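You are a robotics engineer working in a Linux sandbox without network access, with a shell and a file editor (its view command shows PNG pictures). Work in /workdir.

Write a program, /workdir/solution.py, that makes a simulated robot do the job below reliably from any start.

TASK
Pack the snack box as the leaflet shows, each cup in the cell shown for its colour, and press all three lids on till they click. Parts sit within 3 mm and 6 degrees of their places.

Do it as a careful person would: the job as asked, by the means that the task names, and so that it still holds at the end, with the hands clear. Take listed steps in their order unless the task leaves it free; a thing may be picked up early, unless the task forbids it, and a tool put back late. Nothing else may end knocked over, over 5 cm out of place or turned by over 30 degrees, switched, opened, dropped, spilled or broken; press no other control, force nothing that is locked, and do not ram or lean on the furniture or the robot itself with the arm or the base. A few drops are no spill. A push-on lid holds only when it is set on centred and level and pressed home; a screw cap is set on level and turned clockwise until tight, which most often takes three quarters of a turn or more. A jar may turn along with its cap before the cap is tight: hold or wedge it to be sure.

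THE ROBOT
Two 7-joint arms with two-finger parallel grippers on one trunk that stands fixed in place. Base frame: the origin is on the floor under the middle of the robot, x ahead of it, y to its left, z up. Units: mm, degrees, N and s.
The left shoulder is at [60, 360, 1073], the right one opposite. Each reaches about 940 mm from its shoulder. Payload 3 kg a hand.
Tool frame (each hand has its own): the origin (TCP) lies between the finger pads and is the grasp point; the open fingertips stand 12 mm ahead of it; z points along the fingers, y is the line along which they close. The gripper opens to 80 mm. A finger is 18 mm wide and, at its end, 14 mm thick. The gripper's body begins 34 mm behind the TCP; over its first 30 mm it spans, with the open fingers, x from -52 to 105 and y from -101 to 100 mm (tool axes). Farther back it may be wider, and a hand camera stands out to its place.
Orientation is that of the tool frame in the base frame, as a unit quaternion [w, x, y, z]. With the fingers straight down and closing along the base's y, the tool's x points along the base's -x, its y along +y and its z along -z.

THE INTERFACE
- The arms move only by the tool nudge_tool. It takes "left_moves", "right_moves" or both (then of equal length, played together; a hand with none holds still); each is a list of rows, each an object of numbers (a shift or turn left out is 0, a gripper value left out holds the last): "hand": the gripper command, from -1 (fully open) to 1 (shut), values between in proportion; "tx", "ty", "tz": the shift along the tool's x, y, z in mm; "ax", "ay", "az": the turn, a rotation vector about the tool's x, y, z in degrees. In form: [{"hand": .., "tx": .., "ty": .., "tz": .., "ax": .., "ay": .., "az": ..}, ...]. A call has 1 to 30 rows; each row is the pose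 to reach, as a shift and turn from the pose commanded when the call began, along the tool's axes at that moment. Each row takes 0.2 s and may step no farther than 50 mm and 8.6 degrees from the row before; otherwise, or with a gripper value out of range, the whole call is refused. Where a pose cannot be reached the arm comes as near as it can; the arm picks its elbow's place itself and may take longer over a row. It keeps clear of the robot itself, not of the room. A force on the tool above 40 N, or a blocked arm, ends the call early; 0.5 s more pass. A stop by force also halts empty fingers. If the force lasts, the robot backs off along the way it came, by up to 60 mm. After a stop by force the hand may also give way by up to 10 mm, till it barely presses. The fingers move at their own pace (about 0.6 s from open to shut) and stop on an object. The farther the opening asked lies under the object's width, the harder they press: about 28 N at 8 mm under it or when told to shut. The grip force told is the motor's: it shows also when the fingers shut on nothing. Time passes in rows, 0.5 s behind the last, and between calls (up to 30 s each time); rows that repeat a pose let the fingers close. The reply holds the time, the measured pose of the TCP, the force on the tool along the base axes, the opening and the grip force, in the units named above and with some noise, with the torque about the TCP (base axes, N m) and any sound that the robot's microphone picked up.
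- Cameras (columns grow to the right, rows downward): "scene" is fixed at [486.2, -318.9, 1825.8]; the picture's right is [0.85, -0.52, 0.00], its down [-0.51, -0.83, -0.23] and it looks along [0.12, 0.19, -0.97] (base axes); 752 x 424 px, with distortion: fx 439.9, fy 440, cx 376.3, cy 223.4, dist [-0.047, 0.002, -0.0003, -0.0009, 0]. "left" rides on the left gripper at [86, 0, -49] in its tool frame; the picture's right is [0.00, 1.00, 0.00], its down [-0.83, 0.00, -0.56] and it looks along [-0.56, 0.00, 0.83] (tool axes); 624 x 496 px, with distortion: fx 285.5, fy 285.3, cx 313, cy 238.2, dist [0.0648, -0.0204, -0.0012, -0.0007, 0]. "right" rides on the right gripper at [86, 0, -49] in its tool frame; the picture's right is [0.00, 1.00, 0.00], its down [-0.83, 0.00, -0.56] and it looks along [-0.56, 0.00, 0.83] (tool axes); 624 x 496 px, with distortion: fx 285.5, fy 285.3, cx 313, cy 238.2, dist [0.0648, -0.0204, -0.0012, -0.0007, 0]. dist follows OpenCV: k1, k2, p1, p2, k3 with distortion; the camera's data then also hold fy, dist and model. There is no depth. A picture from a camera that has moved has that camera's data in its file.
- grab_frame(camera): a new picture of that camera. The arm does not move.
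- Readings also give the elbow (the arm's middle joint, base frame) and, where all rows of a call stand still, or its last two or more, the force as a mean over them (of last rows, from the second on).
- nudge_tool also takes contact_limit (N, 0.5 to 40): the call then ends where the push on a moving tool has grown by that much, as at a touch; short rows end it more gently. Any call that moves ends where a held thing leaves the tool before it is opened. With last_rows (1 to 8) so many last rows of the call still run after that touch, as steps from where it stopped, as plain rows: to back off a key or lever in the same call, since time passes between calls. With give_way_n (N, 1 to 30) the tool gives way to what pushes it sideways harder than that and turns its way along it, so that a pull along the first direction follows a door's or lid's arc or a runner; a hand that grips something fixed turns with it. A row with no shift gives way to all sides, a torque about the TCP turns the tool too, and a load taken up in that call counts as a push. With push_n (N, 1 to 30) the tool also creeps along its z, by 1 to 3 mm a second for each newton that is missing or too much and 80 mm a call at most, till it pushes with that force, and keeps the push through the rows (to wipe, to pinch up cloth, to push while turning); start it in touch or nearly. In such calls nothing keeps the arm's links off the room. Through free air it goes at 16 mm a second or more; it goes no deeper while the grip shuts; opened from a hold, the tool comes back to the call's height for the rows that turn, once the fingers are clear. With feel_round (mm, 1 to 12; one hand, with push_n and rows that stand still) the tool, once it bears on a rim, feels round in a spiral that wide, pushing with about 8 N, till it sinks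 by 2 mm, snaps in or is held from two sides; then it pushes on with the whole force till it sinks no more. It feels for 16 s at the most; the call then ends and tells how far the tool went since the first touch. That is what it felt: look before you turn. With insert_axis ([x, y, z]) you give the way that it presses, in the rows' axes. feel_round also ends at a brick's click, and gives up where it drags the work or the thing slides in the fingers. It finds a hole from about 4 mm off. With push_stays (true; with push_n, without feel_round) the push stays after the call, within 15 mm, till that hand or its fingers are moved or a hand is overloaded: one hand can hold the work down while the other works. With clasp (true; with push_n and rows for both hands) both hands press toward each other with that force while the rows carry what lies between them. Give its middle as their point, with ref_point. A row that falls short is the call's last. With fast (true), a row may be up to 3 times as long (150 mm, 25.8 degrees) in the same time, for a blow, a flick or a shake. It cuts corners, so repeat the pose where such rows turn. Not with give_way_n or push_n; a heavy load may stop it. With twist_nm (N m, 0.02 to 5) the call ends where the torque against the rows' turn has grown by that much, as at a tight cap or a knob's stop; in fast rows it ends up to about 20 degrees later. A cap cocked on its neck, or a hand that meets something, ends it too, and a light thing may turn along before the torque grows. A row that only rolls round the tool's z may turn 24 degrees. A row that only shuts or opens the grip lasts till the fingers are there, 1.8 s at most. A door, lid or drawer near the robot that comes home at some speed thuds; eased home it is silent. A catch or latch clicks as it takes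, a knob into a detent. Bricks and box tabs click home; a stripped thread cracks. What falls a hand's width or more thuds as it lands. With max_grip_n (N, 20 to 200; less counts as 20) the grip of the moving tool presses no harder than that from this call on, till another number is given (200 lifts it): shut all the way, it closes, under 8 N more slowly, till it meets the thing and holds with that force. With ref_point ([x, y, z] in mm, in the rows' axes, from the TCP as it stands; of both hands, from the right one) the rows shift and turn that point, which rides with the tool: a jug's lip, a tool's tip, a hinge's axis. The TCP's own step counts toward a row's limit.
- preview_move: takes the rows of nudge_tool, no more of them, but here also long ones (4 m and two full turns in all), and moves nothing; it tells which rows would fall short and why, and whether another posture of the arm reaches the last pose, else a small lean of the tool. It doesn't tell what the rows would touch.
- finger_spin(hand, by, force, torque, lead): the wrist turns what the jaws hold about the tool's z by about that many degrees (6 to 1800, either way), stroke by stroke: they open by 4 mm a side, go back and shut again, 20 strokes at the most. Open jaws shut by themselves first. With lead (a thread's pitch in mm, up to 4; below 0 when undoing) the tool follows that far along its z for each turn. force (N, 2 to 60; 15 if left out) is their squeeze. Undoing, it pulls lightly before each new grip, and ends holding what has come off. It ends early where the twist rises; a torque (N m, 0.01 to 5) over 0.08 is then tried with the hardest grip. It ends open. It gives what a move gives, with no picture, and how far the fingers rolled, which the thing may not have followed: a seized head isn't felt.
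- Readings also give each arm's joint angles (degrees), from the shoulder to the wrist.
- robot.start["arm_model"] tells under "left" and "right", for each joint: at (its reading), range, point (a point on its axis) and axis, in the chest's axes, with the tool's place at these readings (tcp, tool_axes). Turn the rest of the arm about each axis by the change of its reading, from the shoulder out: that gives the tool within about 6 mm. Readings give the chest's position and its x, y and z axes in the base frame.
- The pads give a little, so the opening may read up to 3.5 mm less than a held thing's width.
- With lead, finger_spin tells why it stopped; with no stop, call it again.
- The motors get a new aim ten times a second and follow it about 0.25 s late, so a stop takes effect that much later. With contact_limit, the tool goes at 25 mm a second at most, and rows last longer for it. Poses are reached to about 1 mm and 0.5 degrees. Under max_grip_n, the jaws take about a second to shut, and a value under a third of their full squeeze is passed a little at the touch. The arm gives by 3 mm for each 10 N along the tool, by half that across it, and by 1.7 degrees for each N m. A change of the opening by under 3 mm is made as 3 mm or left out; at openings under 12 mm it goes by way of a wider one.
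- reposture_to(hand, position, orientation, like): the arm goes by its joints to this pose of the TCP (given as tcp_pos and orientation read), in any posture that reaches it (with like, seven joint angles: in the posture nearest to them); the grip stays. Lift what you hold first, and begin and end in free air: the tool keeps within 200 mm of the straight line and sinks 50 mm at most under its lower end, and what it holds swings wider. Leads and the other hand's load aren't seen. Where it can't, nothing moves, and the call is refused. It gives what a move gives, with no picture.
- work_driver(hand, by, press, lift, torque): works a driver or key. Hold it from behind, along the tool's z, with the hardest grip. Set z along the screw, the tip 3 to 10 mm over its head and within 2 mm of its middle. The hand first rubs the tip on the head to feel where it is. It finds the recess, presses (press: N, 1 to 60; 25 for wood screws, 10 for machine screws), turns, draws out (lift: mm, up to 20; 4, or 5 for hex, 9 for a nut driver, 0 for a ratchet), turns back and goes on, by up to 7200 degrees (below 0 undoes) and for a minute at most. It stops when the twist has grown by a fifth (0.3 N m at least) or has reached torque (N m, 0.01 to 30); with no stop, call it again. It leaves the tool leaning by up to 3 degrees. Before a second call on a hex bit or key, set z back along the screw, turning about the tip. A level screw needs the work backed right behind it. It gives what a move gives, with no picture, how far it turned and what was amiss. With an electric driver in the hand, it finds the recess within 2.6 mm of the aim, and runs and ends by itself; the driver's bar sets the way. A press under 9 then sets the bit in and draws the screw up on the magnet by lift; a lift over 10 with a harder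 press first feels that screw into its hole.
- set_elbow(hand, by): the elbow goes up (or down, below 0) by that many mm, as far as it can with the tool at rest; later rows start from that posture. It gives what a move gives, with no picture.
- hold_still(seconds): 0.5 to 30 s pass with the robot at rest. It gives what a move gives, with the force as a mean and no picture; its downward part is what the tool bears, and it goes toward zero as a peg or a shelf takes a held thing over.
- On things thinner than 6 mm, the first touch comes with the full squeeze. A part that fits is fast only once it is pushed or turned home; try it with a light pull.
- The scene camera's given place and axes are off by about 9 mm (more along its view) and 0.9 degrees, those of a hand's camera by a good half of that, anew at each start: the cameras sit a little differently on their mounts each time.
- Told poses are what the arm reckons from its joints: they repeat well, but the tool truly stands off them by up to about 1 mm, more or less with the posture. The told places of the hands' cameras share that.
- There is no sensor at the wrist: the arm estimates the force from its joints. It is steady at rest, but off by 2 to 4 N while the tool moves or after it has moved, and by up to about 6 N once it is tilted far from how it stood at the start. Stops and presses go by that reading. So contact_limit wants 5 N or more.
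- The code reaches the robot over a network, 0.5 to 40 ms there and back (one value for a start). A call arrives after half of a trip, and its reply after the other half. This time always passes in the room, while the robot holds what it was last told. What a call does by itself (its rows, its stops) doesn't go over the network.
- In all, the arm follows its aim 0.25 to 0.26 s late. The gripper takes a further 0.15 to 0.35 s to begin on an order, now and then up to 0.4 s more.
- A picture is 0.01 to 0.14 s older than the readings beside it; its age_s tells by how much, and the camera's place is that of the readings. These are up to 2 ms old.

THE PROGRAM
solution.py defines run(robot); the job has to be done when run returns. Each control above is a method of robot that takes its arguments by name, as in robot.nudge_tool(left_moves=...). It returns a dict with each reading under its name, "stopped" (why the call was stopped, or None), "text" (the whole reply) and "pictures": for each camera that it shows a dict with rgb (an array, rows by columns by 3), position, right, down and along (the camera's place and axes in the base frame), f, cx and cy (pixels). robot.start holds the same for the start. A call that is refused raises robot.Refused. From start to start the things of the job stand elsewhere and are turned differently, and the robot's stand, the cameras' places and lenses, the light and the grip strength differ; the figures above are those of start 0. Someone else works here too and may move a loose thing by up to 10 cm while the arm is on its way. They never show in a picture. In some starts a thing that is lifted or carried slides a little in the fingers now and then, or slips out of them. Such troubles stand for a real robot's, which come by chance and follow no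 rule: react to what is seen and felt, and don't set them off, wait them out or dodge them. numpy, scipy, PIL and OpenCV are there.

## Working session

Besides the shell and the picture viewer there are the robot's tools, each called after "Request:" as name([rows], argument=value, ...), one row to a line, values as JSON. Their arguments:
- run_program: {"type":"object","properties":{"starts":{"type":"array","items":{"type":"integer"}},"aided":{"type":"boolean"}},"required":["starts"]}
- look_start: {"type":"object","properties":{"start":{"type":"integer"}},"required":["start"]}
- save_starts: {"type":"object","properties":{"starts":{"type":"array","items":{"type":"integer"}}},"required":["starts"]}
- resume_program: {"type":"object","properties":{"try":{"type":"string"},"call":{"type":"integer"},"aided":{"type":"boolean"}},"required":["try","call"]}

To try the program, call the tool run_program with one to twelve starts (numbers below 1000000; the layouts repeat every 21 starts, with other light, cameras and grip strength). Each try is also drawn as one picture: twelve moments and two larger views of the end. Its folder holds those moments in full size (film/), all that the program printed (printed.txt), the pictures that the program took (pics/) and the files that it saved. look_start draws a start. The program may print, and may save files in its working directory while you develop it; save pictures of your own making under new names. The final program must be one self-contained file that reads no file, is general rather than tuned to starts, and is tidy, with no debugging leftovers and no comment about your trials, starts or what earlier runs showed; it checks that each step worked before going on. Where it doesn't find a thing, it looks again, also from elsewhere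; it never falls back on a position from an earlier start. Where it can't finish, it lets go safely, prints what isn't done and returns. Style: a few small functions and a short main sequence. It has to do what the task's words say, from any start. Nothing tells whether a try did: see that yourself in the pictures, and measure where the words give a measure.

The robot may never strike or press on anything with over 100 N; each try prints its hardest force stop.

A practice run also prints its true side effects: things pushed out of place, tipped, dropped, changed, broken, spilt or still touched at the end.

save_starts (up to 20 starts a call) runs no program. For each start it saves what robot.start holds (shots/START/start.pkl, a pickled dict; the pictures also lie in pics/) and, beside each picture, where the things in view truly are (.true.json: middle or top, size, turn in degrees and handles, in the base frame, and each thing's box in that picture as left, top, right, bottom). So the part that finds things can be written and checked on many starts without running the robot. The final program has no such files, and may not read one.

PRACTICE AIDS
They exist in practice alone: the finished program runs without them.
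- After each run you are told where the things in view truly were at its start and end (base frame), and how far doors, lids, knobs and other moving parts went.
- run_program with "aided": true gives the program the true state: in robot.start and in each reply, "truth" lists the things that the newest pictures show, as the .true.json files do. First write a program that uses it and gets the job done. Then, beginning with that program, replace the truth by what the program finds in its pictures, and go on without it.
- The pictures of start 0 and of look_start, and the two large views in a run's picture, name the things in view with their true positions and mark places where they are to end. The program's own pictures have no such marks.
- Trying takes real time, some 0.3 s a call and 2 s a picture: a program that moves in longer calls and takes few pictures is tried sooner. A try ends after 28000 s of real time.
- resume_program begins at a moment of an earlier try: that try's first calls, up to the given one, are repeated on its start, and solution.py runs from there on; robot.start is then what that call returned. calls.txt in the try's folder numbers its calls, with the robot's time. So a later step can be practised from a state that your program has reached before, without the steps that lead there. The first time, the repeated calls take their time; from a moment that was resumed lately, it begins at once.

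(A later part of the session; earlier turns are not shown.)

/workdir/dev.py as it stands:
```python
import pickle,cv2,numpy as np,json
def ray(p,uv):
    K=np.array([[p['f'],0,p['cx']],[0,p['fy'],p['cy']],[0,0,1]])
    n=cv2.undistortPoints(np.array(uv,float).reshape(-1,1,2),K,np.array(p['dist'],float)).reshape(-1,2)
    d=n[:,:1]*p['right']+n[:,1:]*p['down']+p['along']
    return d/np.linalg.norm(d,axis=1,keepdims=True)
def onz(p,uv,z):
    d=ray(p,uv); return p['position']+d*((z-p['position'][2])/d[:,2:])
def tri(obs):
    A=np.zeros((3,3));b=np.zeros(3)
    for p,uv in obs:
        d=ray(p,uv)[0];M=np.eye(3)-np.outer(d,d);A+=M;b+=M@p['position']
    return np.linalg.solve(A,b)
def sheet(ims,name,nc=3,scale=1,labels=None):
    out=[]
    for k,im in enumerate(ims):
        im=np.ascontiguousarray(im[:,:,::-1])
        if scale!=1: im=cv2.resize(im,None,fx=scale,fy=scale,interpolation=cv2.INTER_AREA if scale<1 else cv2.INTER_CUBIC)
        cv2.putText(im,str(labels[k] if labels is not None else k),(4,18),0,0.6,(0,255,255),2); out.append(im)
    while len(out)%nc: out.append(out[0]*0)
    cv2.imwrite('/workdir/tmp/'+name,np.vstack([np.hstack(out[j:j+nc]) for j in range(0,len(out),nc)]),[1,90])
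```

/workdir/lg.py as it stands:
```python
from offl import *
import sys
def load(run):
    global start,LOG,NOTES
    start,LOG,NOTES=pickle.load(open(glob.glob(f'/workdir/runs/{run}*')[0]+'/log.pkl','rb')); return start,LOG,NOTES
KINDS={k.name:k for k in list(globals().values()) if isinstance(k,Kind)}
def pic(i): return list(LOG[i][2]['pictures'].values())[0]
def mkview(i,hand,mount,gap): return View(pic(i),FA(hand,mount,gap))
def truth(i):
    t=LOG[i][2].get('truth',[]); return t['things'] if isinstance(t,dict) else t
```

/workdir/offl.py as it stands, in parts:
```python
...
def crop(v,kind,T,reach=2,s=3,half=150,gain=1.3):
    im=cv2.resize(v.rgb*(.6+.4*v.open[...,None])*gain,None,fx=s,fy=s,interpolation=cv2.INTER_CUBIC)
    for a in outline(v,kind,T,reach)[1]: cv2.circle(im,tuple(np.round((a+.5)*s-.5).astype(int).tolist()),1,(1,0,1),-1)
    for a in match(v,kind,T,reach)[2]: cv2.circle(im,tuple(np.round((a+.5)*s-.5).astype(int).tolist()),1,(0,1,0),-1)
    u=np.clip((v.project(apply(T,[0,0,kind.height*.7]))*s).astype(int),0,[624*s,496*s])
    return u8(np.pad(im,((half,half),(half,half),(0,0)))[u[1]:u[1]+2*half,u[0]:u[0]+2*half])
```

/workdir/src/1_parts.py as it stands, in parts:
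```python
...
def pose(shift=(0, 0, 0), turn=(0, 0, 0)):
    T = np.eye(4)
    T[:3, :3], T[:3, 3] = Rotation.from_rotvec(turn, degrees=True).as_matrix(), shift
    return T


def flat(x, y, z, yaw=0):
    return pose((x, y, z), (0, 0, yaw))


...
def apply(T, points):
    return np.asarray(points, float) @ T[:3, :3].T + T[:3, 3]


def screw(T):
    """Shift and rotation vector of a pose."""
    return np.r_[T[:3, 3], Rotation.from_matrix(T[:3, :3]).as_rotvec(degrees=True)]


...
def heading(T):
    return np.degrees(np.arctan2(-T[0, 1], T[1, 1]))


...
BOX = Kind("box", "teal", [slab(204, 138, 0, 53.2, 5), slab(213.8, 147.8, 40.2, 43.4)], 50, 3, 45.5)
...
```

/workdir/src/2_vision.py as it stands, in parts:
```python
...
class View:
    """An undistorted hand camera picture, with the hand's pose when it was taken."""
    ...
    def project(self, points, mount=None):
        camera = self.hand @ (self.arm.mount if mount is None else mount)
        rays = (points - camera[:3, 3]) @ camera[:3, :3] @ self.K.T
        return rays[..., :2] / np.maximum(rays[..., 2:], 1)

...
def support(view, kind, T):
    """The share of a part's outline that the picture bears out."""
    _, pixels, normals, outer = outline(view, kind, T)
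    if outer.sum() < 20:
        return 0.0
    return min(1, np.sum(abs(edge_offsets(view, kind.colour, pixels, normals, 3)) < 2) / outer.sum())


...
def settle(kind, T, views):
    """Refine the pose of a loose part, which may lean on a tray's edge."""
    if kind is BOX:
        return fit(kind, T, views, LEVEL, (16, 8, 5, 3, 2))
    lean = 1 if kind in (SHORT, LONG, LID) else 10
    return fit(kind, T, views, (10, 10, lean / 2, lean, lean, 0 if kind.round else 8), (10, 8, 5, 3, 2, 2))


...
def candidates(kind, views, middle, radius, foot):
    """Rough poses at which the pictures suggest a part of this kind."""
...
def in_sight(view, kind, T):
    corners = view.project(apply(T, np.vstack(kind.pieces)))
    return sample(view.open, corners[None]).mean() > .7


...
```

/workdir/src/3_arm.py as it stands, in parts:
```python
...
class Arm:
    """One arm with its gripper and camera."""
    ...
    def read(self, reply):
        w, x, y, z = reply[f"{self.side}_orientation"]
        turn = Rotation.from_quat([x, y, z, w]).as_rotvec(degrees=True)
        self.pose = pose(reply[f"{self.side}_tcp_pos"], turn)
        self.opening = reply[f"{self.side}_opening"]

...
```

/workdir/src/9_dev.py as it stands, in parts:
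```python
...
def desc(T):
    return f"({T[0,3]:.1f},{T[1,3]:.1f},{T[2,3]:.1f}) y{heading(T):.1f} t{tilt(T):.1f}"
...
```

```bash
cd /workdir; for s in 0 19; do cut -c1-200 runs/008_start$s/printed.txt | grep -v "^    \|File" | tail -8; done; for s in 2 5; do echo == $s; grep -v "pick\|box box\|held\| loose" runs/008_start$s/printed.txt | cut -c1-190 | grep -v "slide\|short by" | head -60; done
```

```text
[19] n0 calib box (686.5,-25.0,739.4) y173.9 t0.0 sup [0.99, 0.99, 1.0, 1.0, 0.98, 0.95, 0.99, 0.98] | true-est [ 0.5 -0.   0.6] y174.0 t0
[27] loose [('cooling block', '(604.4,157.3,748.4) y-9.3 t1.8'), ('dip lid', '(461.1,-45.2,754.4) y-0.5 t42.0'), ('box lid', '(787.4,217.2,747.3) y80.9 t0.8'), ('cooling block', '(590.9,367.8,748.0) y
Traceback (most recent call last):
<run_path>.Trouble: the box is not to be seen
cpu 8.597114987 
   [45] right t57.3 {} [795.7, 55.3, 915.4] F [0.1, -1.5, -0.5] open 80.0 0.1 right hand out of reach, approached as far as the arm can: row 7 (row 7: the arm is stretched; short by 8.0 mm and 7.0 deg
[47] n1 calib box (812.0,61.0,740.7) y83.2 t0.0 sup [0.99, 0.99, 1.0, 0.99, 1.0, 0.99, 0.99, 1.0] | true-est [-1.  -1.  -0.7] y-97.0 t0
[55] loose [('box lid', '(834.7,336.8,747.2) y-91.6 t0.5'), ('cooling block', '(639.6,240.2,747.5) y13.1 t1.9'), ('cooling block', '(663.0,342.3,747.3) y-2.1 t1.1'), ('cooling block', '(666.2,430.1,74
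[55] bring (812.0,61.0,740.7) y83.2 t0.0 154.47726629774218 (632.0,41.0,740.7) y83.2 t0.0 0
   [55] right t75.5 {} [502.5, -372.1, 966.8] F [-0.9, 0.1, -1.0] open 80.0 0.1 the right forearm leant on something, up to 42 N / stops so far: 1 / stopped in row 12 (right hand): the arm was blocked
Traceback (most recent call last):
<run_path>.Trouble: stopped in row 12 (right hand): the arm was blocked (forearm on something outside); the commanded pose is now the measured one
cpu 12.995140099 
== 2
[19] n0 calib box (662.2,85.7,739.9) y78.6 t0.0 sup [1.0, 1.0, 1.0, 0.98, 1.0, 0.98, 0.96, 0.99] | true-est [-0.2 -0.7  0.1] y-101.0 t0
[46] n1 calib box (661.9,85.3,739.9) y78.6 t0.0 sup [1.0, 1.0, 1.0, 0.91, 1.0, 0.94, 0.99, 1.0] | true-est [ 0.1 -0.3  0.1] y-101.0 t0
[54] bring (661.9,85.3,739.9) y78.6 t0.0 46.576294211621644 (621.9,55.3,739.9) y78.6 t0.0 0
[96] n8 after short divider (627.8,88.2,743.9) y169.2 t0.4 sup [0.97] off [ 0.6 -0.1 -0.   0.4  0.   0.3] | true-est [ 0.2 -0.3  0.1] y-11.0 t0
   [117] right t174.3 {'contact_limit': 7} [616.5, 22.2, 787.2] F [-0.5, 0.2, 2.3] open 2.6 35.1 stopped in row 12 (right hand) TOUCH
[125] n14 after short divider (616.6,22.5,743.9) y169.1 t0.2 sup [1.0] off [-0.4 -0.1 -0.  -0.2 -0.   0. ] | true-est [0.5 0.6 0.1] y-11.0 t0
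[153] n20 after cooling block (610.7,-11.1,743.8) y169.7 t0.0 sup [0.31] off [-0.6  1.  -0.1  0.  -0.   0.8] | true-est [0.3 0.  0.2] y-100.0 t0
TROUBLE cooling block a part slipped out of the left hand
[195] n28 after cooling block (622.6,54.4,743.8) y168.8 t0.0 sup [0.29] off [ 0.4  0.7 -0.1 -0.  -0.  -0.2] | true-est [-0.6  0.6  0.2] y-101.0 t0
TROUBLE cooling block a part slipped out of the left hand
[244] n36 after cooling block (636.3,121.0,743.8) y168.6 t0.0 sup [0.3] off [-0.3 -0.8 -0.1 -0.   0.  -0.2] | true-est [-0.3 -0.   0.2] y-101.0 t0
[272] n42 after long divider (623.2,54.7,763.9) y78.8 t0.0 sup [1.0] off [-0.3 -0.7  0.1  0.   0.  -0.3] | true-est [-0.2  0.3  0.3] y79.0 t0
[301] n48 after olive cup (580.1,-1.4,764.2) y79.0 t0.1 sup [1.0] off [ 2.8 -1.7  0.3  0.   0.  -0. ] | true-est [-0.2  0.4 -0.2] y-87.0 t0
[330] n54 after cheese cup (666.9,112.4,764.1) y79.0 t0.0 sup [1.0] off [-1.4  1.7  0.2 -0.  -0.  -0. ] | true-est [ 0.1 -0.4 -0.1] y-57.0 t0
[359] n60 after cucumber cup (603.5,127.4,764.1) y79.0 t0.0 sup [1.0] off [ 1.1  0.2  0.2 -0.   0.  -0.1] | true-est [-0.5 -0.5 -0.1] y31.0 t0
[385] n66 after pepper cup (642.5,-14.3,764.1) y79.0 t0.0 sup [1.0] off [ 2.   1.1  0.2 -0.   0.  -0. ] | true-est [-0.5  0.2 -0.1] y-56.0 t0
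[414] n72 after hummus pot (591.5,61.4,764.0) y78.9 t0.0 sup [1.0] off [ 0.3 -1.5  0.2  0.   0.  -0.1] | true-est [ 0.5 -0.4 -0. ] y125.0 t0
[443] n78 after hummus pot (655.6,48.1,764.2) y78.9 t0.0 sup [1.0] off [-0.4  0.4  0.3 -0.  -0.  -0.1] | true-est [ 0.4 -0.1 -0.2] y-49.0 t0
   [469] right t627.5 {'contact_limit': 7} [591.5, 61.4, 819.6] F [-0.6, 0.9, -1.6] open 56.4 34.0 stopped in row 3 (right hand) TOUCH
   [475] right t637.8 {'contact_limit': 5} [591.7, 61.2, 824.5] F [-2.1, 1.5, 1.3] open 0.0 27.4 heard: snap / stopped in row 18 (right hand) TOUCH
[476] press 8 True 0.6162638077964857
[476] press 11 True 0.6162638077964857
[476] press 14 True 0.6162638077964857
[476] press 18 True 0.6162638077964857
[476] press 23 True 0.6162638077964857
[476] press 30 True 0.6162638077964857
[481] n84 after dip lid (591.3,62.0,800.1) y79.1 t0.0 sup [0.94] off [ 1.  -1.3  0.2 -0.   0.   0. ] | true-est [ 0.7  0.  -0.1] y133.0 t0
   [528] right t717.1 {'contact_limit': 5} [656.3, 49.7, 824.7] F [-0.4, 1.1, 1.7] open 0.0 27.4 stopped in row 19 (right hand) TOUCH
[529] press 8 False 0.8162633610644434
[530] press 11 False 0.41626336106435247
[531] press 14 False 0.3162633610644434
[532] press 18 False 0.21626336106442068
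[533] press 23 False 0.11626336106439794
   [533] right t725.6 {'push_n': 23} [658.7, 51.2, 822.8] F [-3.9, -1.2, 22.8] open 0.0 26.8 heard: snap
[534] press 30 True -1.0837366389356475
[539] n90 after dip lid (655.5,47.9,799.9) y79.2 t0.0 sup [1.0] off [-1.   0.7  0.  -0.  -0.   0.2] | true-est [-0.5  0.1 -0.9] y-30.0 t0
   [559] left t764.5 {'contact_limit': 7} [623.6, 52.9, 843.7] F [0.0, 1.4, -0.2] open 15.6 35.1 stopped in row 6 (left hand) TOUCH
   [567] left t776.2 {'contact_limit': 5} [623.9, 55.2, 857.8] F [-1.2, 0.4, -0.5] open 0.0 27.5 stopped in row 17 (left hand) TOUCH
[568] press 8 False 0.9162635330831108
[569] press 11 False 0.716263533083179
[570] press 14 False 0.6162635330831563
[571] press 18 False 0.6162635330831563
[572] press 23 False 0.21626353308317903
   [572] left t784.7 {'push_n': 23} [624.6, 54.9, 856.4] F [-9.5, 4.1, 22.6] open 0.0 26.8 heard: snap
[573] press 30 True -0.48373646691686645
[578] n96 after box lid (623.6,55.5,784.9) y79.2 t0.0 sup [1.0] off [ 0.3  0.1 -0.  -0.   0.   0.1] | true-est [ 0.4 -0.5 -0.9] y-101.0 t0
cpu 36.867873631 
                                                                                                                                                                                              
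== 5
[19] n0 calib box (722.7,106.9,739.3) y178.1 t0.0 sup [0.94, 1.0, 0.97, 1.0, 1.0, 0.97, 0.99, 0.99] | true-est [-0.7  0.1  0.7] y178.0 t0
[46] n1 calib box (721.4,107.7,739.7) y179.1 t0.0 sup [0.99, 0.98, 0.98, 0.99, 0.99, 0.71, 0.99, 1.0] | true-est [ 0.6 -0.7  0.3] y178.0 t0
[54] bring (721.4,107.7,739.7) y179.1 t0.0 109.35548434329905 (661.4,-2.3,739.7) y179.1 t0.0 2.0858069183414045
   [91] right t132.1 {'contact_limit': 7} [626.4, -0.4, 834.9] F [-0.9, -1.4, 0.9] open 2.7 32.9 stopped in row 3 (right hand) TOUCH
[99] n8 after short divider (625.6,0.3,743.7) y-89.9 t0.2 sup [0.96] off [-0.7  0.2  0.   0.2 -0.   0. ] | true-est [ 0.5 -0.3  0.3] y89.0 t0
   [115] right t162.9 {'contact_limit': 7} [692.2, 0.2, 829.8] F [0.1, -2.4, -2.5] open 2.7 33.4 stopped in row 4 (right hand) TOUCH
[123] n14 after short divider (692.9,-1.4,743.7) y-89.4 t0.0 sup [0.96] off [ 0.1  0.5  0.  -0.   0.   0.3] | true-est [ 0.1 -0.6  0.3] y90.0 t0
[151] n20 after cooling block (727.1,-2.7,743.7) y-90.0 t0.0 sup [0.11] off [0.3 0.1 0.  0.  0.  0.6] | true-est [-1.1  0.7  0.3] y180.0 t0
[179] n26 after cooling block (661.2,-1.9,743.7) y-90.2 t0.0 sup [0.2] off [ 0.9  1.3 -0.  -0.   0.   0.7] | true-est [-0.2 -0.1  0.3] y180.0 t0
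[206] n32 after cooling block (593.4,-0.9,743.7) y-90.8 t0.0 sup [0.21] off [ 0.5 -0.  -0.  -0.   0.   0. ] | true-est [-0.4 -0.1  0.3] y179.0 t0
   [248] right t346.0 {'contact_limit': 7} [641.1, -1.3, 804.7] F [-0.2, -1.3, 1.2] open 2.4 32.7 stopped in row 7 (right hand) TOUCH
[256] n38 after long divider (658.5,-0.5,763.8) y-179.9 t0.9 sup [0.98] off [-0.5  0.7  0.1  0.9  0.  -0.1] | true-est [ 1.5 -0.8  0.4] y-1.0 t0
   [274] right t380.4 {'contact_limit': 7} [725.2, -35.5, 810.2] F [-0.6, -1.8, -0.2] open 50.6 28.8 stopped in row 11 (right hand) TOUCH
[282] n44 after olive cup (725.7,-35.6,764.1) y-179.8 t0.0 sup [1.0] off [-0.7  0.4  0.4 -0.  -0.  -0. ] | true-est [ 0.3 -0.4 -0.1] y-44.0 t0
[309] n50 after cheese cup (593.6,32.4,764.1) y-179.8 t0.0 sup [1.0] off [-0.6  0.3  0.4  0.  -0.   0. ] | true-est [ 0.4 -0.4 -0.1] y46.0 t0
[336] n56 after cucumber cup (591.0,-36.1,764.1) y-179.7 t0.0 sup [1.0] off [ 1.2  2.2  0.4 -0.   0.   0. ] | true-est [ 1.1 -0.9 -0.1] y-95.0 t0
[364] n62 after pepper cup (726.9,30.8,764.1) y180.0 t0.0 sup [1.0] off [-1.4  0.1  0.4  0.  -0.  -0. ] | true-est [ 0.1 -0.8 -0.1] y-45.0 t0
[390] n68 after hummus pot (658.7,-34.5,764.1) y-180.0 t0.0 sup [1.0] off [-0.6 -0.2  0.4  0.  -0.  -0. ] | true-est [ 0.3 -0.5 -0.1] y-23.0 t0
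[419] n74 after hummus pot (660.0,32.2,764.1) y-179.8 t0.0 sup [1.0] off [-0.1 -0.5  0.4  0.  -0.   0. ] | true-est [ 0.  -0.2 -0.1] y-45.0 t0
   [428] right t582.9 {'contact_limit': 7} [882.8, -35.2, 772.8] F [2.1, -2.7, -0.8] open 73.8 0.0 the right forearm leant on something, up to 39 N / hardest press of base, trunk or arm so f
TROUBLE dip lid stopped in row 5 (right hand): the arm was blocked (forearm on something outside); the commanded pose is now the measured one
   [429] right t584.2 {} [882.5, -36.1, 772.3] F [1.4, -3.1, 0.0] open 79.7 0.1 the right forearm leant on something, up to 9 N / hardest press of base, trunk or arm so far: 38 N / stops so 
   [430] right t585.3 {} [882.0, -36.3, 821.4] F [1.5, -1.7, 1.1] open 79.7 0.1 the right forearm leant on something, up to 6 N / hardest press of base, trunk or arm so far: 38 N / stops so 
   [431] right t586.2 {} [882.2, -36.1, 833.0] F [0.8, -1.4, -0.2] open 79.7 0.1 hardest press of base, trunk or arm so far: 38 N / stops so far: 1
   [432] right t587.6 {} [855.6, -35.7, 872.7] F [0.9, -0.9, -2.1] open 79.7 0.1 hardest press of base, trunk or arm so far: 38 N / stops so far: 1
   [434] right t590.0 {} [876.5, -35.4, 811.4] F [0.9, -2.1, 0.5] open 79.7 0.0 hardest press of base, trunk or arm so far: 38 N / stops so far: 1
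   [436] right t591.4 {} [876.5, -35.4, 811.6] F [1.1, -2.3, 0.7] open 73.8 0.0 hardest press of base, trunk or arm so far: 38 N / stops so far: 1
   [437] right t592.7 {} [875.5, -36.0, 780.7] F [2.7, -2.1, 2.0] open 73.8 0.1 hardest press of base, trunk or arm so far: 38 N / stops so far: 1
   [438] right t593.6 {} [876.3, -35.4, 781.0] F [2.8, -1.3, 1.4] open 73.8 0.0 hardest press of base, trunk or arm so far: 38 N / stops so far: 1
   [439] right t595.4 {'contact_limit': 7} [881.4, -35.9, 773.2] F [1.3, -2.2, 0.7] open 73.8 0.1 the right forearm leant on something, up to 43 N / hardest press of base, trunk or arm so fa
TROUBLE dip lid stopped in row 6 (right hand): the arm was blocked (forearm on something outside); the commanded pose is now the measured one
   [440] right t596.9 {} [880.9, -35.4, 772.1] F [1.9, -3.6, 0.9] open 79.7 0.1 the right forearm leant on something, up to 7 N / hardest press of base, trunk or arm so far: 42 N / stops so 
   [441] right t598.1 {} [880.6, -36.1, 821.0] F [1.4, -1.1, 1.5] open 79.7 0.1 the right forearm leant on something, up to 6 N / hardest press of base, trunk or arm so far: 42 N / stops so 
   [442] right t599.5 {} [856.1, -35.9, 871.3] F [1.3, -1.4, -2.4] open 79.7 0.0 hardest press of base, trunk or arm so far: 42 N / stops so far: 2
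   [444] right t602.0 {} [876.0, -35.5, 812.4] F [0.9, -4.2, 0.1] open 79.7 0.1 hardest press of base, trunk or arm so far: 42 N / stops so far: 2
   [446] right t603.8 {} [876.0, -35.4, 812.6] F [0.8, -4.2, 0.3] open 73.8 0.0 hardest press of base, trunk or arm so far: 42 N / stops so far: 2
   [447] right t605.2 {} [875.4, -35.9, 780.9] F [1.9, -2.6, 1.7] open 73.8 0.1 hardest press of base, trunk or arm so far: 42 N / stops so far: 2
   [448] right t606.1 {} [876.0, -36.2, 779.9] F [1.1, -3.1, 1.7] open 73.8 0.1 hardest press of base, trunk or arm so far: 42 N / stops so far: 2
   [449] right t607.0 {} [876.1, -36.4, 781.0] F [1.4, -3.2, 0.7] open 73.8 0.0 hardest press of base, trunk or arm so far: 42 N / stops so far: 2
   [450] right t608.8 {'contact_limit': 7} [880.5, -34.6, 770.1] F [1.3, -2.0, -1.1] open 73.8 0.0 the right forearm leant on something, up to 35 N / hardest press of base, trunk or arm so f
   [451] right t609.6 {} [881.8, -36.8, 770.9] F [0.7, -2.0, 0.0] open 73.8 0.0 the right forearm leant on something, up to 46 N / hardest press of base, trunk or arm so far: 46 N / stops so
TROUBLE dip lid stopped in row 2 (right hand): the arm was blocked (forearm on something outside); the commanded pose is now the measured one
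   [452] right t611.1 {} [882.5, -36.5, 771.6] F [0.4, -4.4, 0.2] open 79.7 0.0 the right forearm leant on something, up to 9 N / hardest press of base, trunk or arm so far: 46 N / stops so 
   [453] right t612.3 {} [881.6, -37.2, 818.9] F [3.1, -1.7, -2.7] open 79.7 0.0 the right forearm leant on something, up to 8 N / hardest press of base, trunk or arm so far: 46 N / stops so
   [454] right t613.2 {} [881.3, -37.1, 833.4] F [2.5, -2.7, -0.6] open 79.7 0.0 hardest press of base, trunk or arm so far: 46 N / stops so far: 3
   [455] right t614.5 {} [856.7, -36.0, 871.3] F [0.0, -1.1, -1.3] open 79.7 0.2 hardest press of base, trunk or arm so far: 46 N / stops so far: 3
   [457] right t617.0 {} [875.4, -36.0, 812.5] F [-0.6, -2.1, 0.1] open 79.7 0.0 hardest press of base, trunk or arm so far: 46 N / stops so far: 3
   [459] right t618.6 {} [875.0, -35.1, 812.4] F [0.6, -2.1, -0.1] open 73.8 0.1 hardest press of base, trunk or arm so far: 46 N / stops so far: 3
   [460] right t620.0 {} [875.8, -36.4, 780.9] F [0.3, 0.0, 0.1] open 73.8 0.0 hardest press of base, trunk or arm so far: 46 N / stops so far: 3
   [461] right t621.7 {'contact_limit': 7} [880.1, -35.9, 765.8] F [2.3, -2.3, -0.2] open 73.8 0.1 the right forearm leant on something, up to 26 N / hardest press of base, trunk or arm so f
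   [462] right t622.6 {} [878.6, -37.8, 763.8] F [2.6, -2.3, 0.7] open 73.8 0.1 the right forearm leant on something, up to 38 N / hardest press of base, trunk or arm so far: 46 N / stops so
   [463] right t623.4 {} [880.3, -36.7, 765.3] F [1.2, -3.6, -0.7] open 73.8 0.0 the right forearm leant on something, up to 45 N / hardest press of base, trunk or arm so far: 46 N / stops s
TROUBLE dip lid stopped in row 2 (right hand): the arm was blocked (forearm on something outside); the commanded pose is now the measured one
   [464] right t624.9 {} [880.1, -37.5, 765.8] F [1.8, -3.6, -0.6] open 79.7 0.1 the right forearm leant on something, up to 9 N / hardest press of base, trunk or arm so far: 46 N / stops so
   [465] right t626.0 {} [879.1, -37.9, 813.3] F [2.8, -2.3, 0.2] open 79.7 0.0 the right forearm leant on something, up to 7 N / hardest press of base, trunk or arm so far: 46 N / stops so 
   [466] right t627.4 {} [856.5, -35.9, 871.6] F [-0.8, -1.8, -1.0] open 79.7 0.0 hardest press of base, trunk or arm so far: 46 N / stops so far: 4
   [468] right t629.9 {} [876.1, -34.8, 811.8] F [1.6, -3.3, -0.1] open 79.7 0.0 hardest press of base, trunk or arm so far: 46 N / stops so far: 4
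   [470] right t631.5 {} [876.0, -34.7, 812.0] F [1.4, -3.3, 0.2] open 73.8 0.1 hardest press of base, trunk or arm so far: 46 N / stops so far: 4
   [471] right t632.8 {} [875.7, -36.1, 779.9] F [1.4, -1.2, 0.2] open 73.8 0.1 hardest press of base, trunk or arm so far: 46 N / stops so far: 4
   [472] right t633.7 {} [875.8, -36.2, 780.0] F [1.5, -1.0, 0.5] open 73.8 0.1 hardest press of base, trunk or arm so far: 46 N / stops so far: 4
```

```bash
cd /workdir && cat > el.py <<'E'
from lg import *
np.set_printoptions(precision=0)
run,side,a,b,step=sys.argv[1],sys.argv[2],*map(int,sys.argv[3:6])
start,LOG,NOTES=load(run)
k=0
for i,(n,kw,r) in enumerate(LOG[:b]):
    if i>=a and side+'_moves' in kw:
        k+=1
        if k%step: continue
        w,x,y,z=r[side+'_orientation']; T=pose(r[side+'_tcp_pos'],Rotation.from_quat([x,y,z,w]).as_rotvec(degrees=True))
        print(i,np.array(r[side+'_tcp_pos']),f"y{heading(T):.0f} p{np.degrees(np.arcsin(T[2,0])):.0f}",np.array(r[side+'_joint angles']),np.array(r[side+'_elbow']),'OUT' if 'out of reach' in r['text'] else '')
E
python3 el.py 008_start19 right 0 60 1; echo; python3 el.py 008_start5 right 0 430 14; python3 - <<'E'
from lg import *
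start,LOG,NOTES=load('008_start0')
print(start['arm_model']['right'])
idx=[i for i,(n,k,r) in enumerate(LOG) if n=='grab_frame' and k['camera']=='right']
sheet([pic(i)['rgb'] for i in idx],'a.jpg',4,.6,idx)
E
```

```text
0 [ 430. -420.  970.] y0 p-0 [ -2. -22.  -8. 158.  -4.  44.  -6.] [  19. -371. 1397.] 
28 [795.  54. 926.] y-161 p24 [  16.   57.   23.   63.  -32.   42. -154.] [ 346. -246. 1183.] 
30 [774.  68. 930.] y152 p16 [  32.   71.    8.   28.  -22.   74. -113.] [ 331. -180. 1098.] OUT
31 [772.  68. 930.] y150 p16 [  32.   74.    8.   24.  -22.   77. -112.] [ 330. -176. 1084.] OUT
33 [770.  66. 930.] y147 p15 [  33.   71.    4.   28.  -18.   76. -109.] [ 330. -179. 1100.] OUT
35 [765.  67. 931.] y144 p14 [  34.   71.    1.   28.  -15.   77. -107.] [ 329. -177. 1100.] OUT
37 [764.  62. 932.] y140 p14 [  34.   72.    1.   24.  -14.   79. -104.] [ 331. -178. 1089.] OUT
39 [762.  59. 931.] y137 p13 [  34.   71.    1.   26.  -14.   80. -101.] [ 331. -179. 1097.] OUT
41 [765.  46. 931.] y132 p10 [ 32.  72.   2.  24. -12.  82. -99.] [ 336. -186. 1090.] OUT
43 [766.  46. 932.] y133 p11 [ 32.  72.   2.  24. -12.  81. -99.] [ 335. -185. 1092.] OUT
45 [796.  55. 915.] y177 p13 [  31.   73.    0.   27.   -8.   69. -144.] [ 340. -193. 1087.] OUT
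47 [ 711. -159.  984.] y17 p24 [ 34.  52. -31.  54.  21. 102.  -9.] [ 328. -234. 1210.] 
49 [ 751. -320.  983.] y3 p24 [ 18.  57. -32.  46.  23. 106.  -8.] [ 362. -310. 1187.] 
51 [ 825. -307.  964.] y4 p-1 [ 24.  52. -35.  62.  29.  72. -12.] [ 345. -282. 1213.] 
53 [ 808. -182.  965.] y13 p-1 [ 32.  51. -31.  63.  26.  71. -11.] [ 329. -243. 1217.] 
55 [ 502. -372.  967.] y3 p-0 [ 49. -14. -51. 146. -17.  44.   8.] [  91. -422. 1392.] 

52 [ 760. -137.  979.] y18 p9 [23. 48. -9. 59.  6. 82. -3.] [ 330. -259. 1226.] 
86 [627.  -2. 869.] y89 p0 [ 30.  35.   3.  99.  -2.  46. -56.] [ 275. -232. 1283.] 
105 [ 653. -201.  814.] y1 p0 [ 28.  34. -14. 112.  13.  35.   5.] [ 284. -261. 1289.] 
123 [ 429. -420.  971.] y0 p-0 [ 11. -23. -21. 158. -12.  45.  -0.] [  13. -400. 1394.] 
236 [ 677. -121.  771.] y1 p-0 [ 32.  45. -11.  99.  13.  36.  12.] [ 308. -225. 1237.] 
253 [641.  -2. 850.] y-1 p-12 [ 48.  37. -16. 105.   8.  28.  30.] [ 248. -189. 1278.] 
272 [724. -37. 854.] y45 p-3 [ 27.  47.  -2.  81.   5.  49. -22.] [ 317. -231. 1228.] 
290 [ 780. -269.  792.] y30 p0 [ 13.  53.  -8.  80.   9.  48. -28.] [ 356. -302. 1199.] 
307 [592.  74. 921.] y96 p34 [ 48.  49.  -2.  67. -24.  88. -44.] [ 259. -146. 1219.] 
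326 [592. -36. 856.] y45 p-3 [ 35.  29.  -4. 113.   4.  36. -17.] [ 247. -236. 1310.] 
344 [ 701. -346.  792.] y-0 p0 [ 16.  41. -15. 105.  16.  37.  -9.] [ 323. -309. 1260.] 
361 [727.  31. 855.] y45 p-2 [ 32.  56.  -3.  65.   3.  58. -16.] [ 322. -200. 1184.] 
380 [659. -34. 856.] y45 p0 [ 35.  38.  -7.  96.   7.  46. -20.] [ 280. -219. 1269.] 
398 [ 785. -346.  792.] y-0 p0 [ 12.  54. -14.  80.  16.  48.  -7.] [ 359. -316. 1197.] 
415 [660.  34. 855.] y45 p2 [ 37.  45.  -5.  83.   3.  53. -13.] [ 289. -194. 1236.] 
{'at': [8.07, -20.0, 6.32, 144.29, 2.67, 55.61, 12.63], 'range': [[-164.0, 164.0], [-99.0, 99.0], [-164.0, 164.0], [6.0, 174.0], [-164.0, 164.0], [-33.0, 179.0], [-209.0, 119.0]], 'point': [[60.0, -360.0, 0.0], [60.0, -360.0, 0.0], [-47.0, -375.2, 296.9], [28.0, -355.4, 325.0], [382.0, -272.8, 176.2], [382.0, -272.8, 176.2], [467.9, -253.7, 69.2]], 'axis': [[0.0, 0.0, 1.0], [-0.1404, 0.9901, 0.0], [-0.3386, -0.048, 0.9397], [-0.2419, 0.9696, -0.0376], [0.8057, 0.1791, -0.5646], [-0.2165, 0.9763, 0.0008], [0.0001, 0.0008, -1.0]], 'slides': [False, False, False, False, False, False, False], 'tcp': [467.9, -253.6, -30.8], 'tool_axes': [[-1.0, 0.0023, -0.0001], [0.0023, 1.0, 0.0008], [0.0001, 0.0008, -1.0]]}
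```

View /workdir/tmp/a.jpg

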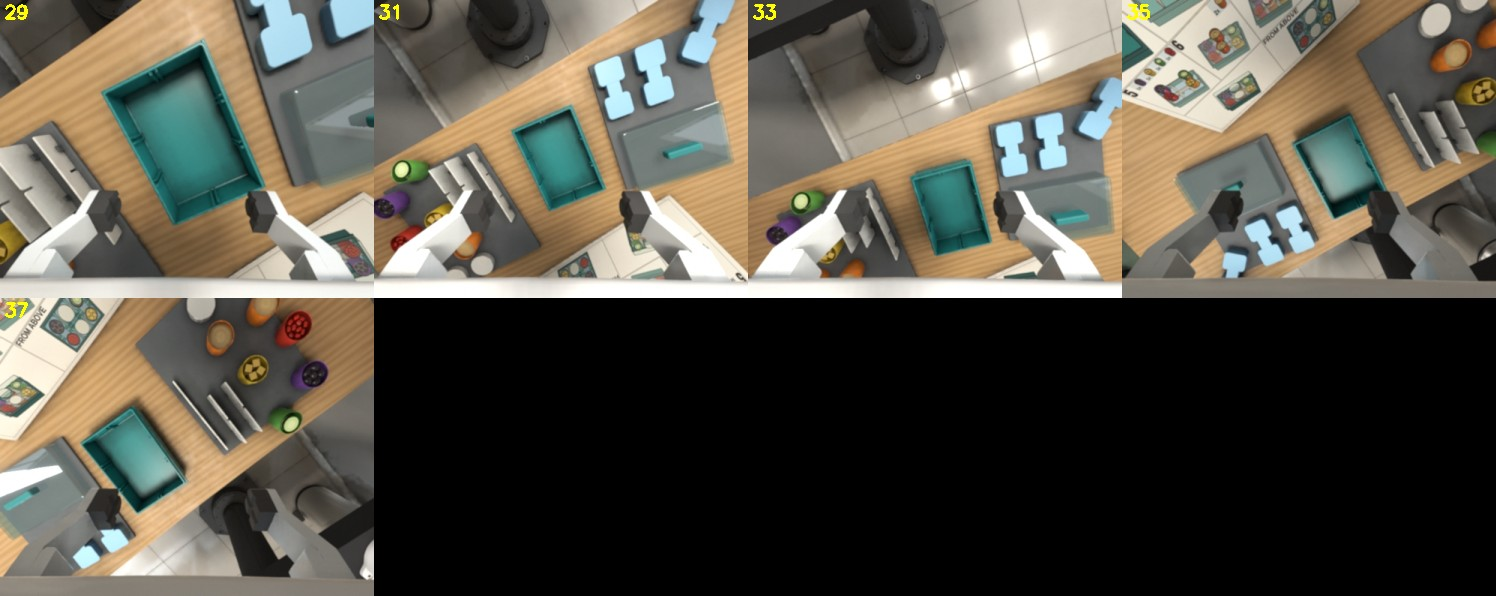

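View /workdir/runs/008_start19/film.png

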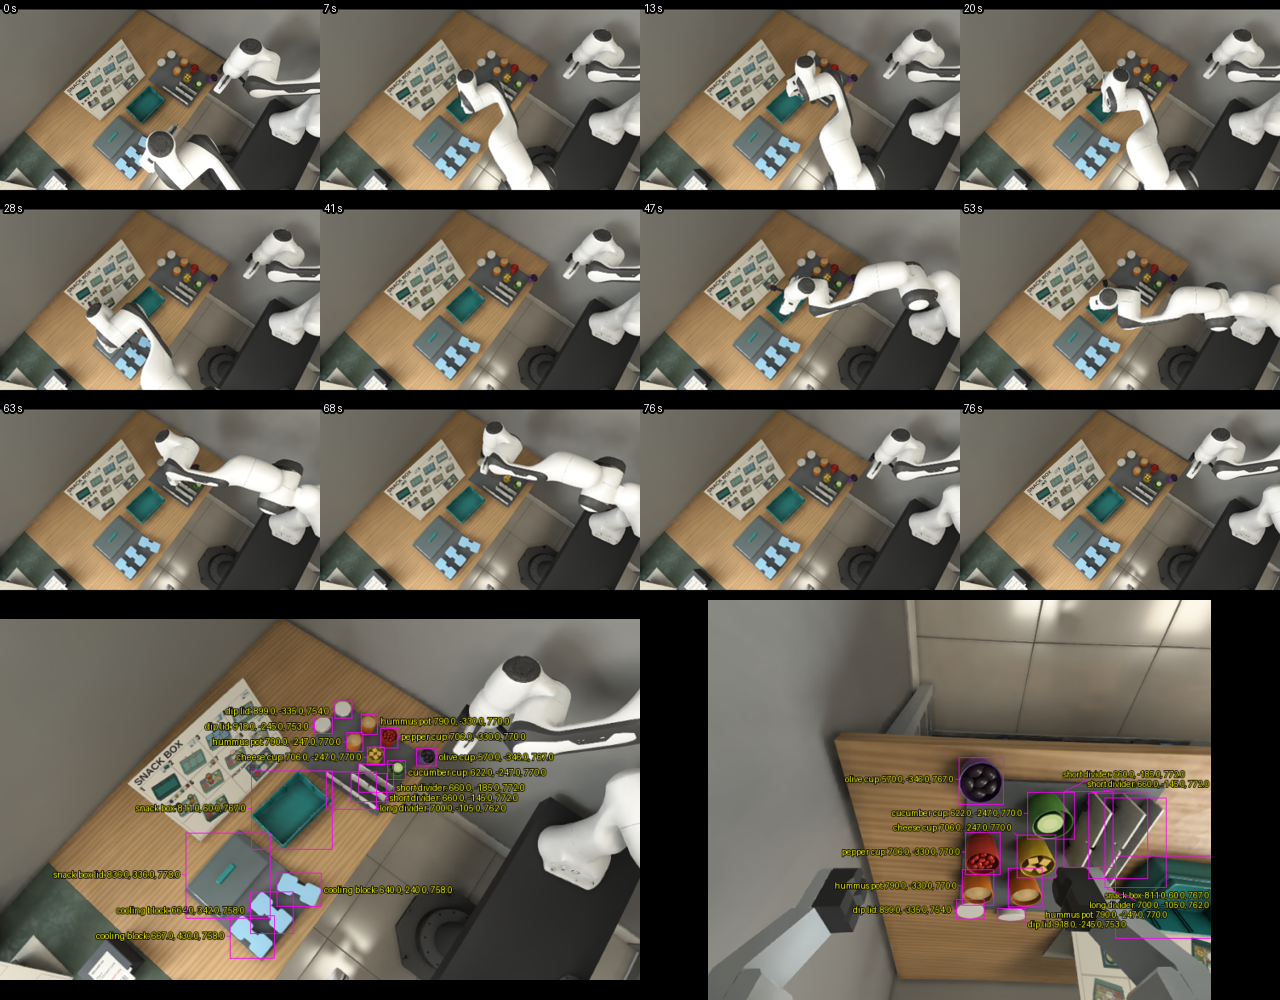

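```bash
cd /workdir && python3 el.py 008_start5 right 420 440 1 | head -12; python3 - <<'E'
from lg import *
from dev import onz
start,LOG,NOTES=load('008_start0')
for i in (29,31,33):
    r=[x for x in LOG[:i] if 'right_moves' in x[1]][-1][2]
    class R: pass
    R.start=start
    a=Arm(R,'right'); a.read(r)
    v=View(pic(i),a)
    Tt=flat(687,-25,740,174)
    c=list(candidates(BOX,[v],(687,-25),350,740))
    hsv=cv2.cvtColor(v.rgb,cv2.COLOR_RGB2HSV); px=v.project(apply(Tt,[[0,0,4],[0,67,54],[40,20,4]])).astype(int)
    print(i,[desc(T) for T in c[:2]],[ (desc(S),support(v,BOX,S),in_sight(v,BOX,S)) for S in [settle(BOX,T,[v]) for T in c[:1]]],hsv[px[:,1],px[:,0]], screw(a.mount))
import glob
ims=[cv2.imread(f)[:,:,::-1] for f in [sorted(glob.glob('runs/008_start5/film/*'))[k] for k in (9,10)]]
print(sorted(glob.glob('runs/008_start5/film/*')))
ims=[cv2.resize(i,(624,496)) for i in ims]
for s in (19,5,2,0):
    st=pickle.load(open(f'shots/{s}/start.pkl','rb')); ims.append(st['pictures']['right']['rgb'])
sheet(ims,'a.jpg',3,1)
E
```

```text
421 [876. -35. 835.] y-165 p38 [  14.   70.   12.   55.  -36.   20. -151.] [ 371. -265. 1103.] 
422 [876. -35. 812.] y-165 p38 [  14.   74.   12.   52.  -36.   18. -151.] [ 372. -264. 1082.] 
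424 [876. -35. 812.] y-165 p38 [  14.   74.   12.   52.  -36.   18. -151.] [ 372. -264. 1082.] 
425 [876. -36. 781.] y-165 p38 [  14.   80.   13.   46.  -35.   19. -153.] [ 370. -261. 1049.] 
426 [876. -36. 781.] y-165 p38 [  15.   80.   12.   46.  -35.   19. -152.] [ 370. -260. 1050.] 
427 [875. -35. 780.] y-165 p38 [  15.   79.   12.   47.  -36.   18. -152.] [ 371. -261. 1053.] 
428 [883. -35. 773.] y-165 p39 [  15.   85.   13.   39.  -34.   20. -154.] [ 366. -257. 1023.] 
429 [882. -36. 772.] y-165 p39 [  15.   84.   13.   39.  -34.   20. -154.] [ 366. -257. 1023.] 
430 [882. -36. 821.] y-165 p39 [  14.   74.   13.   50.  -36.   19. -152.] [ 372. -264. 1080.] 
431 [882. -36. 833.] y-165 p39 [  14.   73.   13.   52.  -36.   20. -152.] [ 372. -266. 1090.] 
432 [856. -36. 873.] y-168 p24 [  12.   65.   19.   54.  -30.   40. -156.] [ 367. -265. 1134.] 
434 [876. -35. 811.] y-165 p38 [  14.   74.   13.   52.  -36.   19. -151.] [ 372. -264. 1081.] 
29 ['(673.0,-15.0,740.0) y-6.0 t0.0', '(694.0,-33.0,740.0) y-6.0 t0.0'] [('(688.8,-28.1,740.0) y-6.5 t0.0', np.float64(0.4766081871345029), np.True_)] [[175.72   0.54   0.56]
 [ 37.5    0.37   0.56]
 [175.61   0.51   0.57]] [ 86.4    0.53 -48.7  -26.81 -26.77  87.14]
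31 ['(676.0,-15.0,740.0) y-6.0 t0.0', '(661.0,18.0,740.0) y84.0 t0.0'] [('(686.2,-25.7,739.8) y-6.0 t0.0', np.float64(0.4858490566037736), np.True_)] [[175.78   0.58   0.59]
 [ 89.88   0.18   0.49]
 [175.69   0.57   0.6 ]] [ 86.4    0.53 -48.7  -26.81 -26.77  87.14]
33 ['(676.0,-30.0,740.0) y-6.0 t0.0', '(700.0,-66.0,740.0) y84.0 t0.0'] [('(683.2,-26.5,739.8) y-6.3 t0.0', np.float64(0.5), np.True_)] [[176.64   0.6    0.49]
 [171.57   0.42   0.33]
 [175.9    0.6    0.51]] [ 86.4    0.53 -48.7  -26.81 -26.77  87.14]
['runs/008_start5/film/00_0s.png', 'runs/008_start5/film/01_42s.png', 'runs/008_start5/film/02_65s.png', 'runs/008_start5/film/03_106s.png', 'runs/008_start5/film/04_135s.png', 'runs/008_start5/film/05_193s.png', 'runs/008_start5/film/06_244s.png', 'runs/008_start5/film/07_343s.png', 'runs/008_start5/film/08_426s.png', 'runs/008_start5/film/09_584s.png', 'runs/008_start5/film/10_685s.png', 'runs/008_start5/film/11_762s.png']
```

View /workdir/tmp/a.jpg

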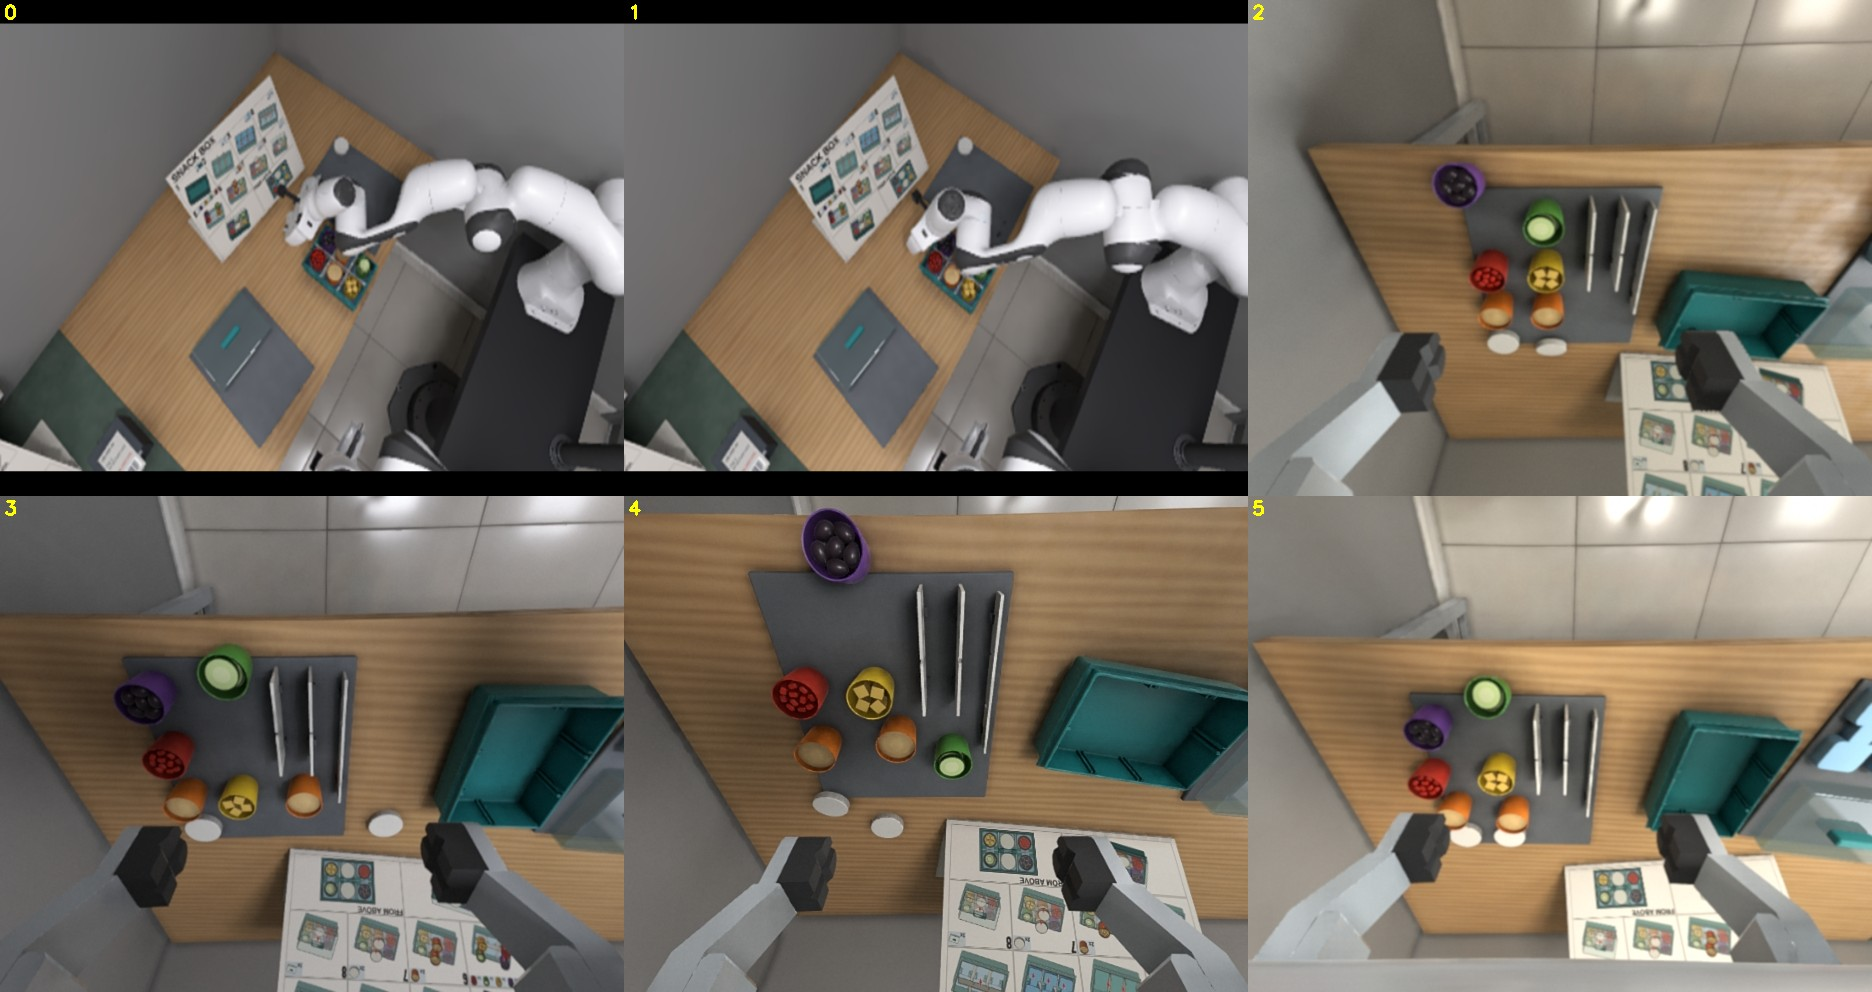

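```bash
cd /workdir && cat > fk.py <<'E'
from lg import *
def fk(start,side,q):
    m=start['arm_model'][side]; T=pose(start['chest position']); P=[];A=[]
    for a0,p,ax,a in zip(m['at'],m['point'],m['axis'],q):
        P.append(apply(T,p));A.append(T[:3,:3]@ax)
        T=T@pose(p)@pose(turn=np.array(ax)*(a-a0))@pose(-np.array(p))
    return np.array(P),np.array(A),apply(T,m['tcp'])
def hand(r,side):
    w,x,y,z=r[side+'_orientation']; return pose(r[side+'_tcp_pos'],Rotation.from_quat([x,y,z,w]).as_rotvec(degrees=True))
E
rm -f tmp/a.jpg; python3 - <<'E'
from fk import *
from dev import onz
start,LOG,NOTES=load('008_start5')
for i in (427,428,439,450,463):
    P,A,tcp=fk(start,'right',LOG[i][2]['right_joint angles']); print(i,'W',P[5],'ax',A[5],'fore',A[4],'elbow',P[3],tcp)
start,LOG,NOTES=load('008_start19')
P,A,tcp=fk(start,'right',LOG[55][2]['right_joint angles']); print('W',P[5],'ax',A[5],'elbow',P[3],A[3])
for s,px in ((19,[(62,148),(150,330)]),(5,[(0,150),(100,330)]),(0,[(5,145),(110,330)])):
    p=pickle.load(open(f'shots/{s}/start.pkl','rb'))['pictures']['right']; print(s,onz(p,px,740))
p=pickle.load(open(f'shots/19/start.pkl','rb'))['pictures']['right']; print(onz(p,[(192,0),(207,95)],80), onz(p,[(372,355),(540,360)],740))
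start,LOG,NOTES=load('008_start0')
i=29
r=[x for x in LOG[:i] if 'right_moves' in x[1]][-1][2]
class R: pass
R.start=start
a=Arm(R,'right'); a.read(r); v=View(pic(i),a)
S=settle(BOX,flat(687,-25,740,174),[v]); sheet([crop(v,BOX,S,3,2,420,1)],'a.jpg',1)
E
```

```text
427 W [ 703.64 -124.51  895.13] ax [-0.59  0.75 -0.29] fore [ 0.74  0.35 -0.58] elbow [ 370.47 -260.76 1052.33] [874.99 -34.82 780.14]
428 W [ 707.25 -121.52  883.55] ax [-0.56  0.79 -0.27] fore [ 0.76  0.36 -0.54] elbow [ 365.8  -256.9  1022.69] [882.79 -35.06 772.47]
439 W [ 706.79 -123.88  883.58] ax [-0.57  0.77 -0.28] fore [ 0.76  0.35 -0.55] elbow [ 367.14 -258.58 1027.7 ] [881.57 -36.53 772.01]
450 W [ 705.96 -121.61  880.34] ax [-0.57  0.77 -0.29] fore [ 0.76  0.36 -0.54] elbow [ 365.84 -257.04 1022.66] [881.06 -33.68 769.73]
463 W [ 706.17 -123.26  878.51] ax [-0.57  0.77 -0.28] fore [ 0.76  0.36 -0.54] elbow [ 365.92 -258.04 1021.14] [880.6  -36.48 765.94]
W [ 414.87 -387.02 1172.91] ax [-0.19  0.98 -0.01] elbow [  90.74 -422.33 1391.91] [0.02 0.98 0.19]
19 [[ 535.54 -526.12  740.  ]
 [ 872.48 -529.97  740.  ]]
5 [[ 569.15 -510.08  740.  ]
 [ 879.54 -528.39  740.  ]]
0 [[ 487.52 -612.48  740.  ]
 [ 822.23 -625.02  740.  ]]
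[[ 344.59 -549.15   80.  ]
 [ 568.19 -560.01   80.  ]] [[ 954.29 -105.93  740.  ]
 [ 962.4   230.15  740.  ]]
```

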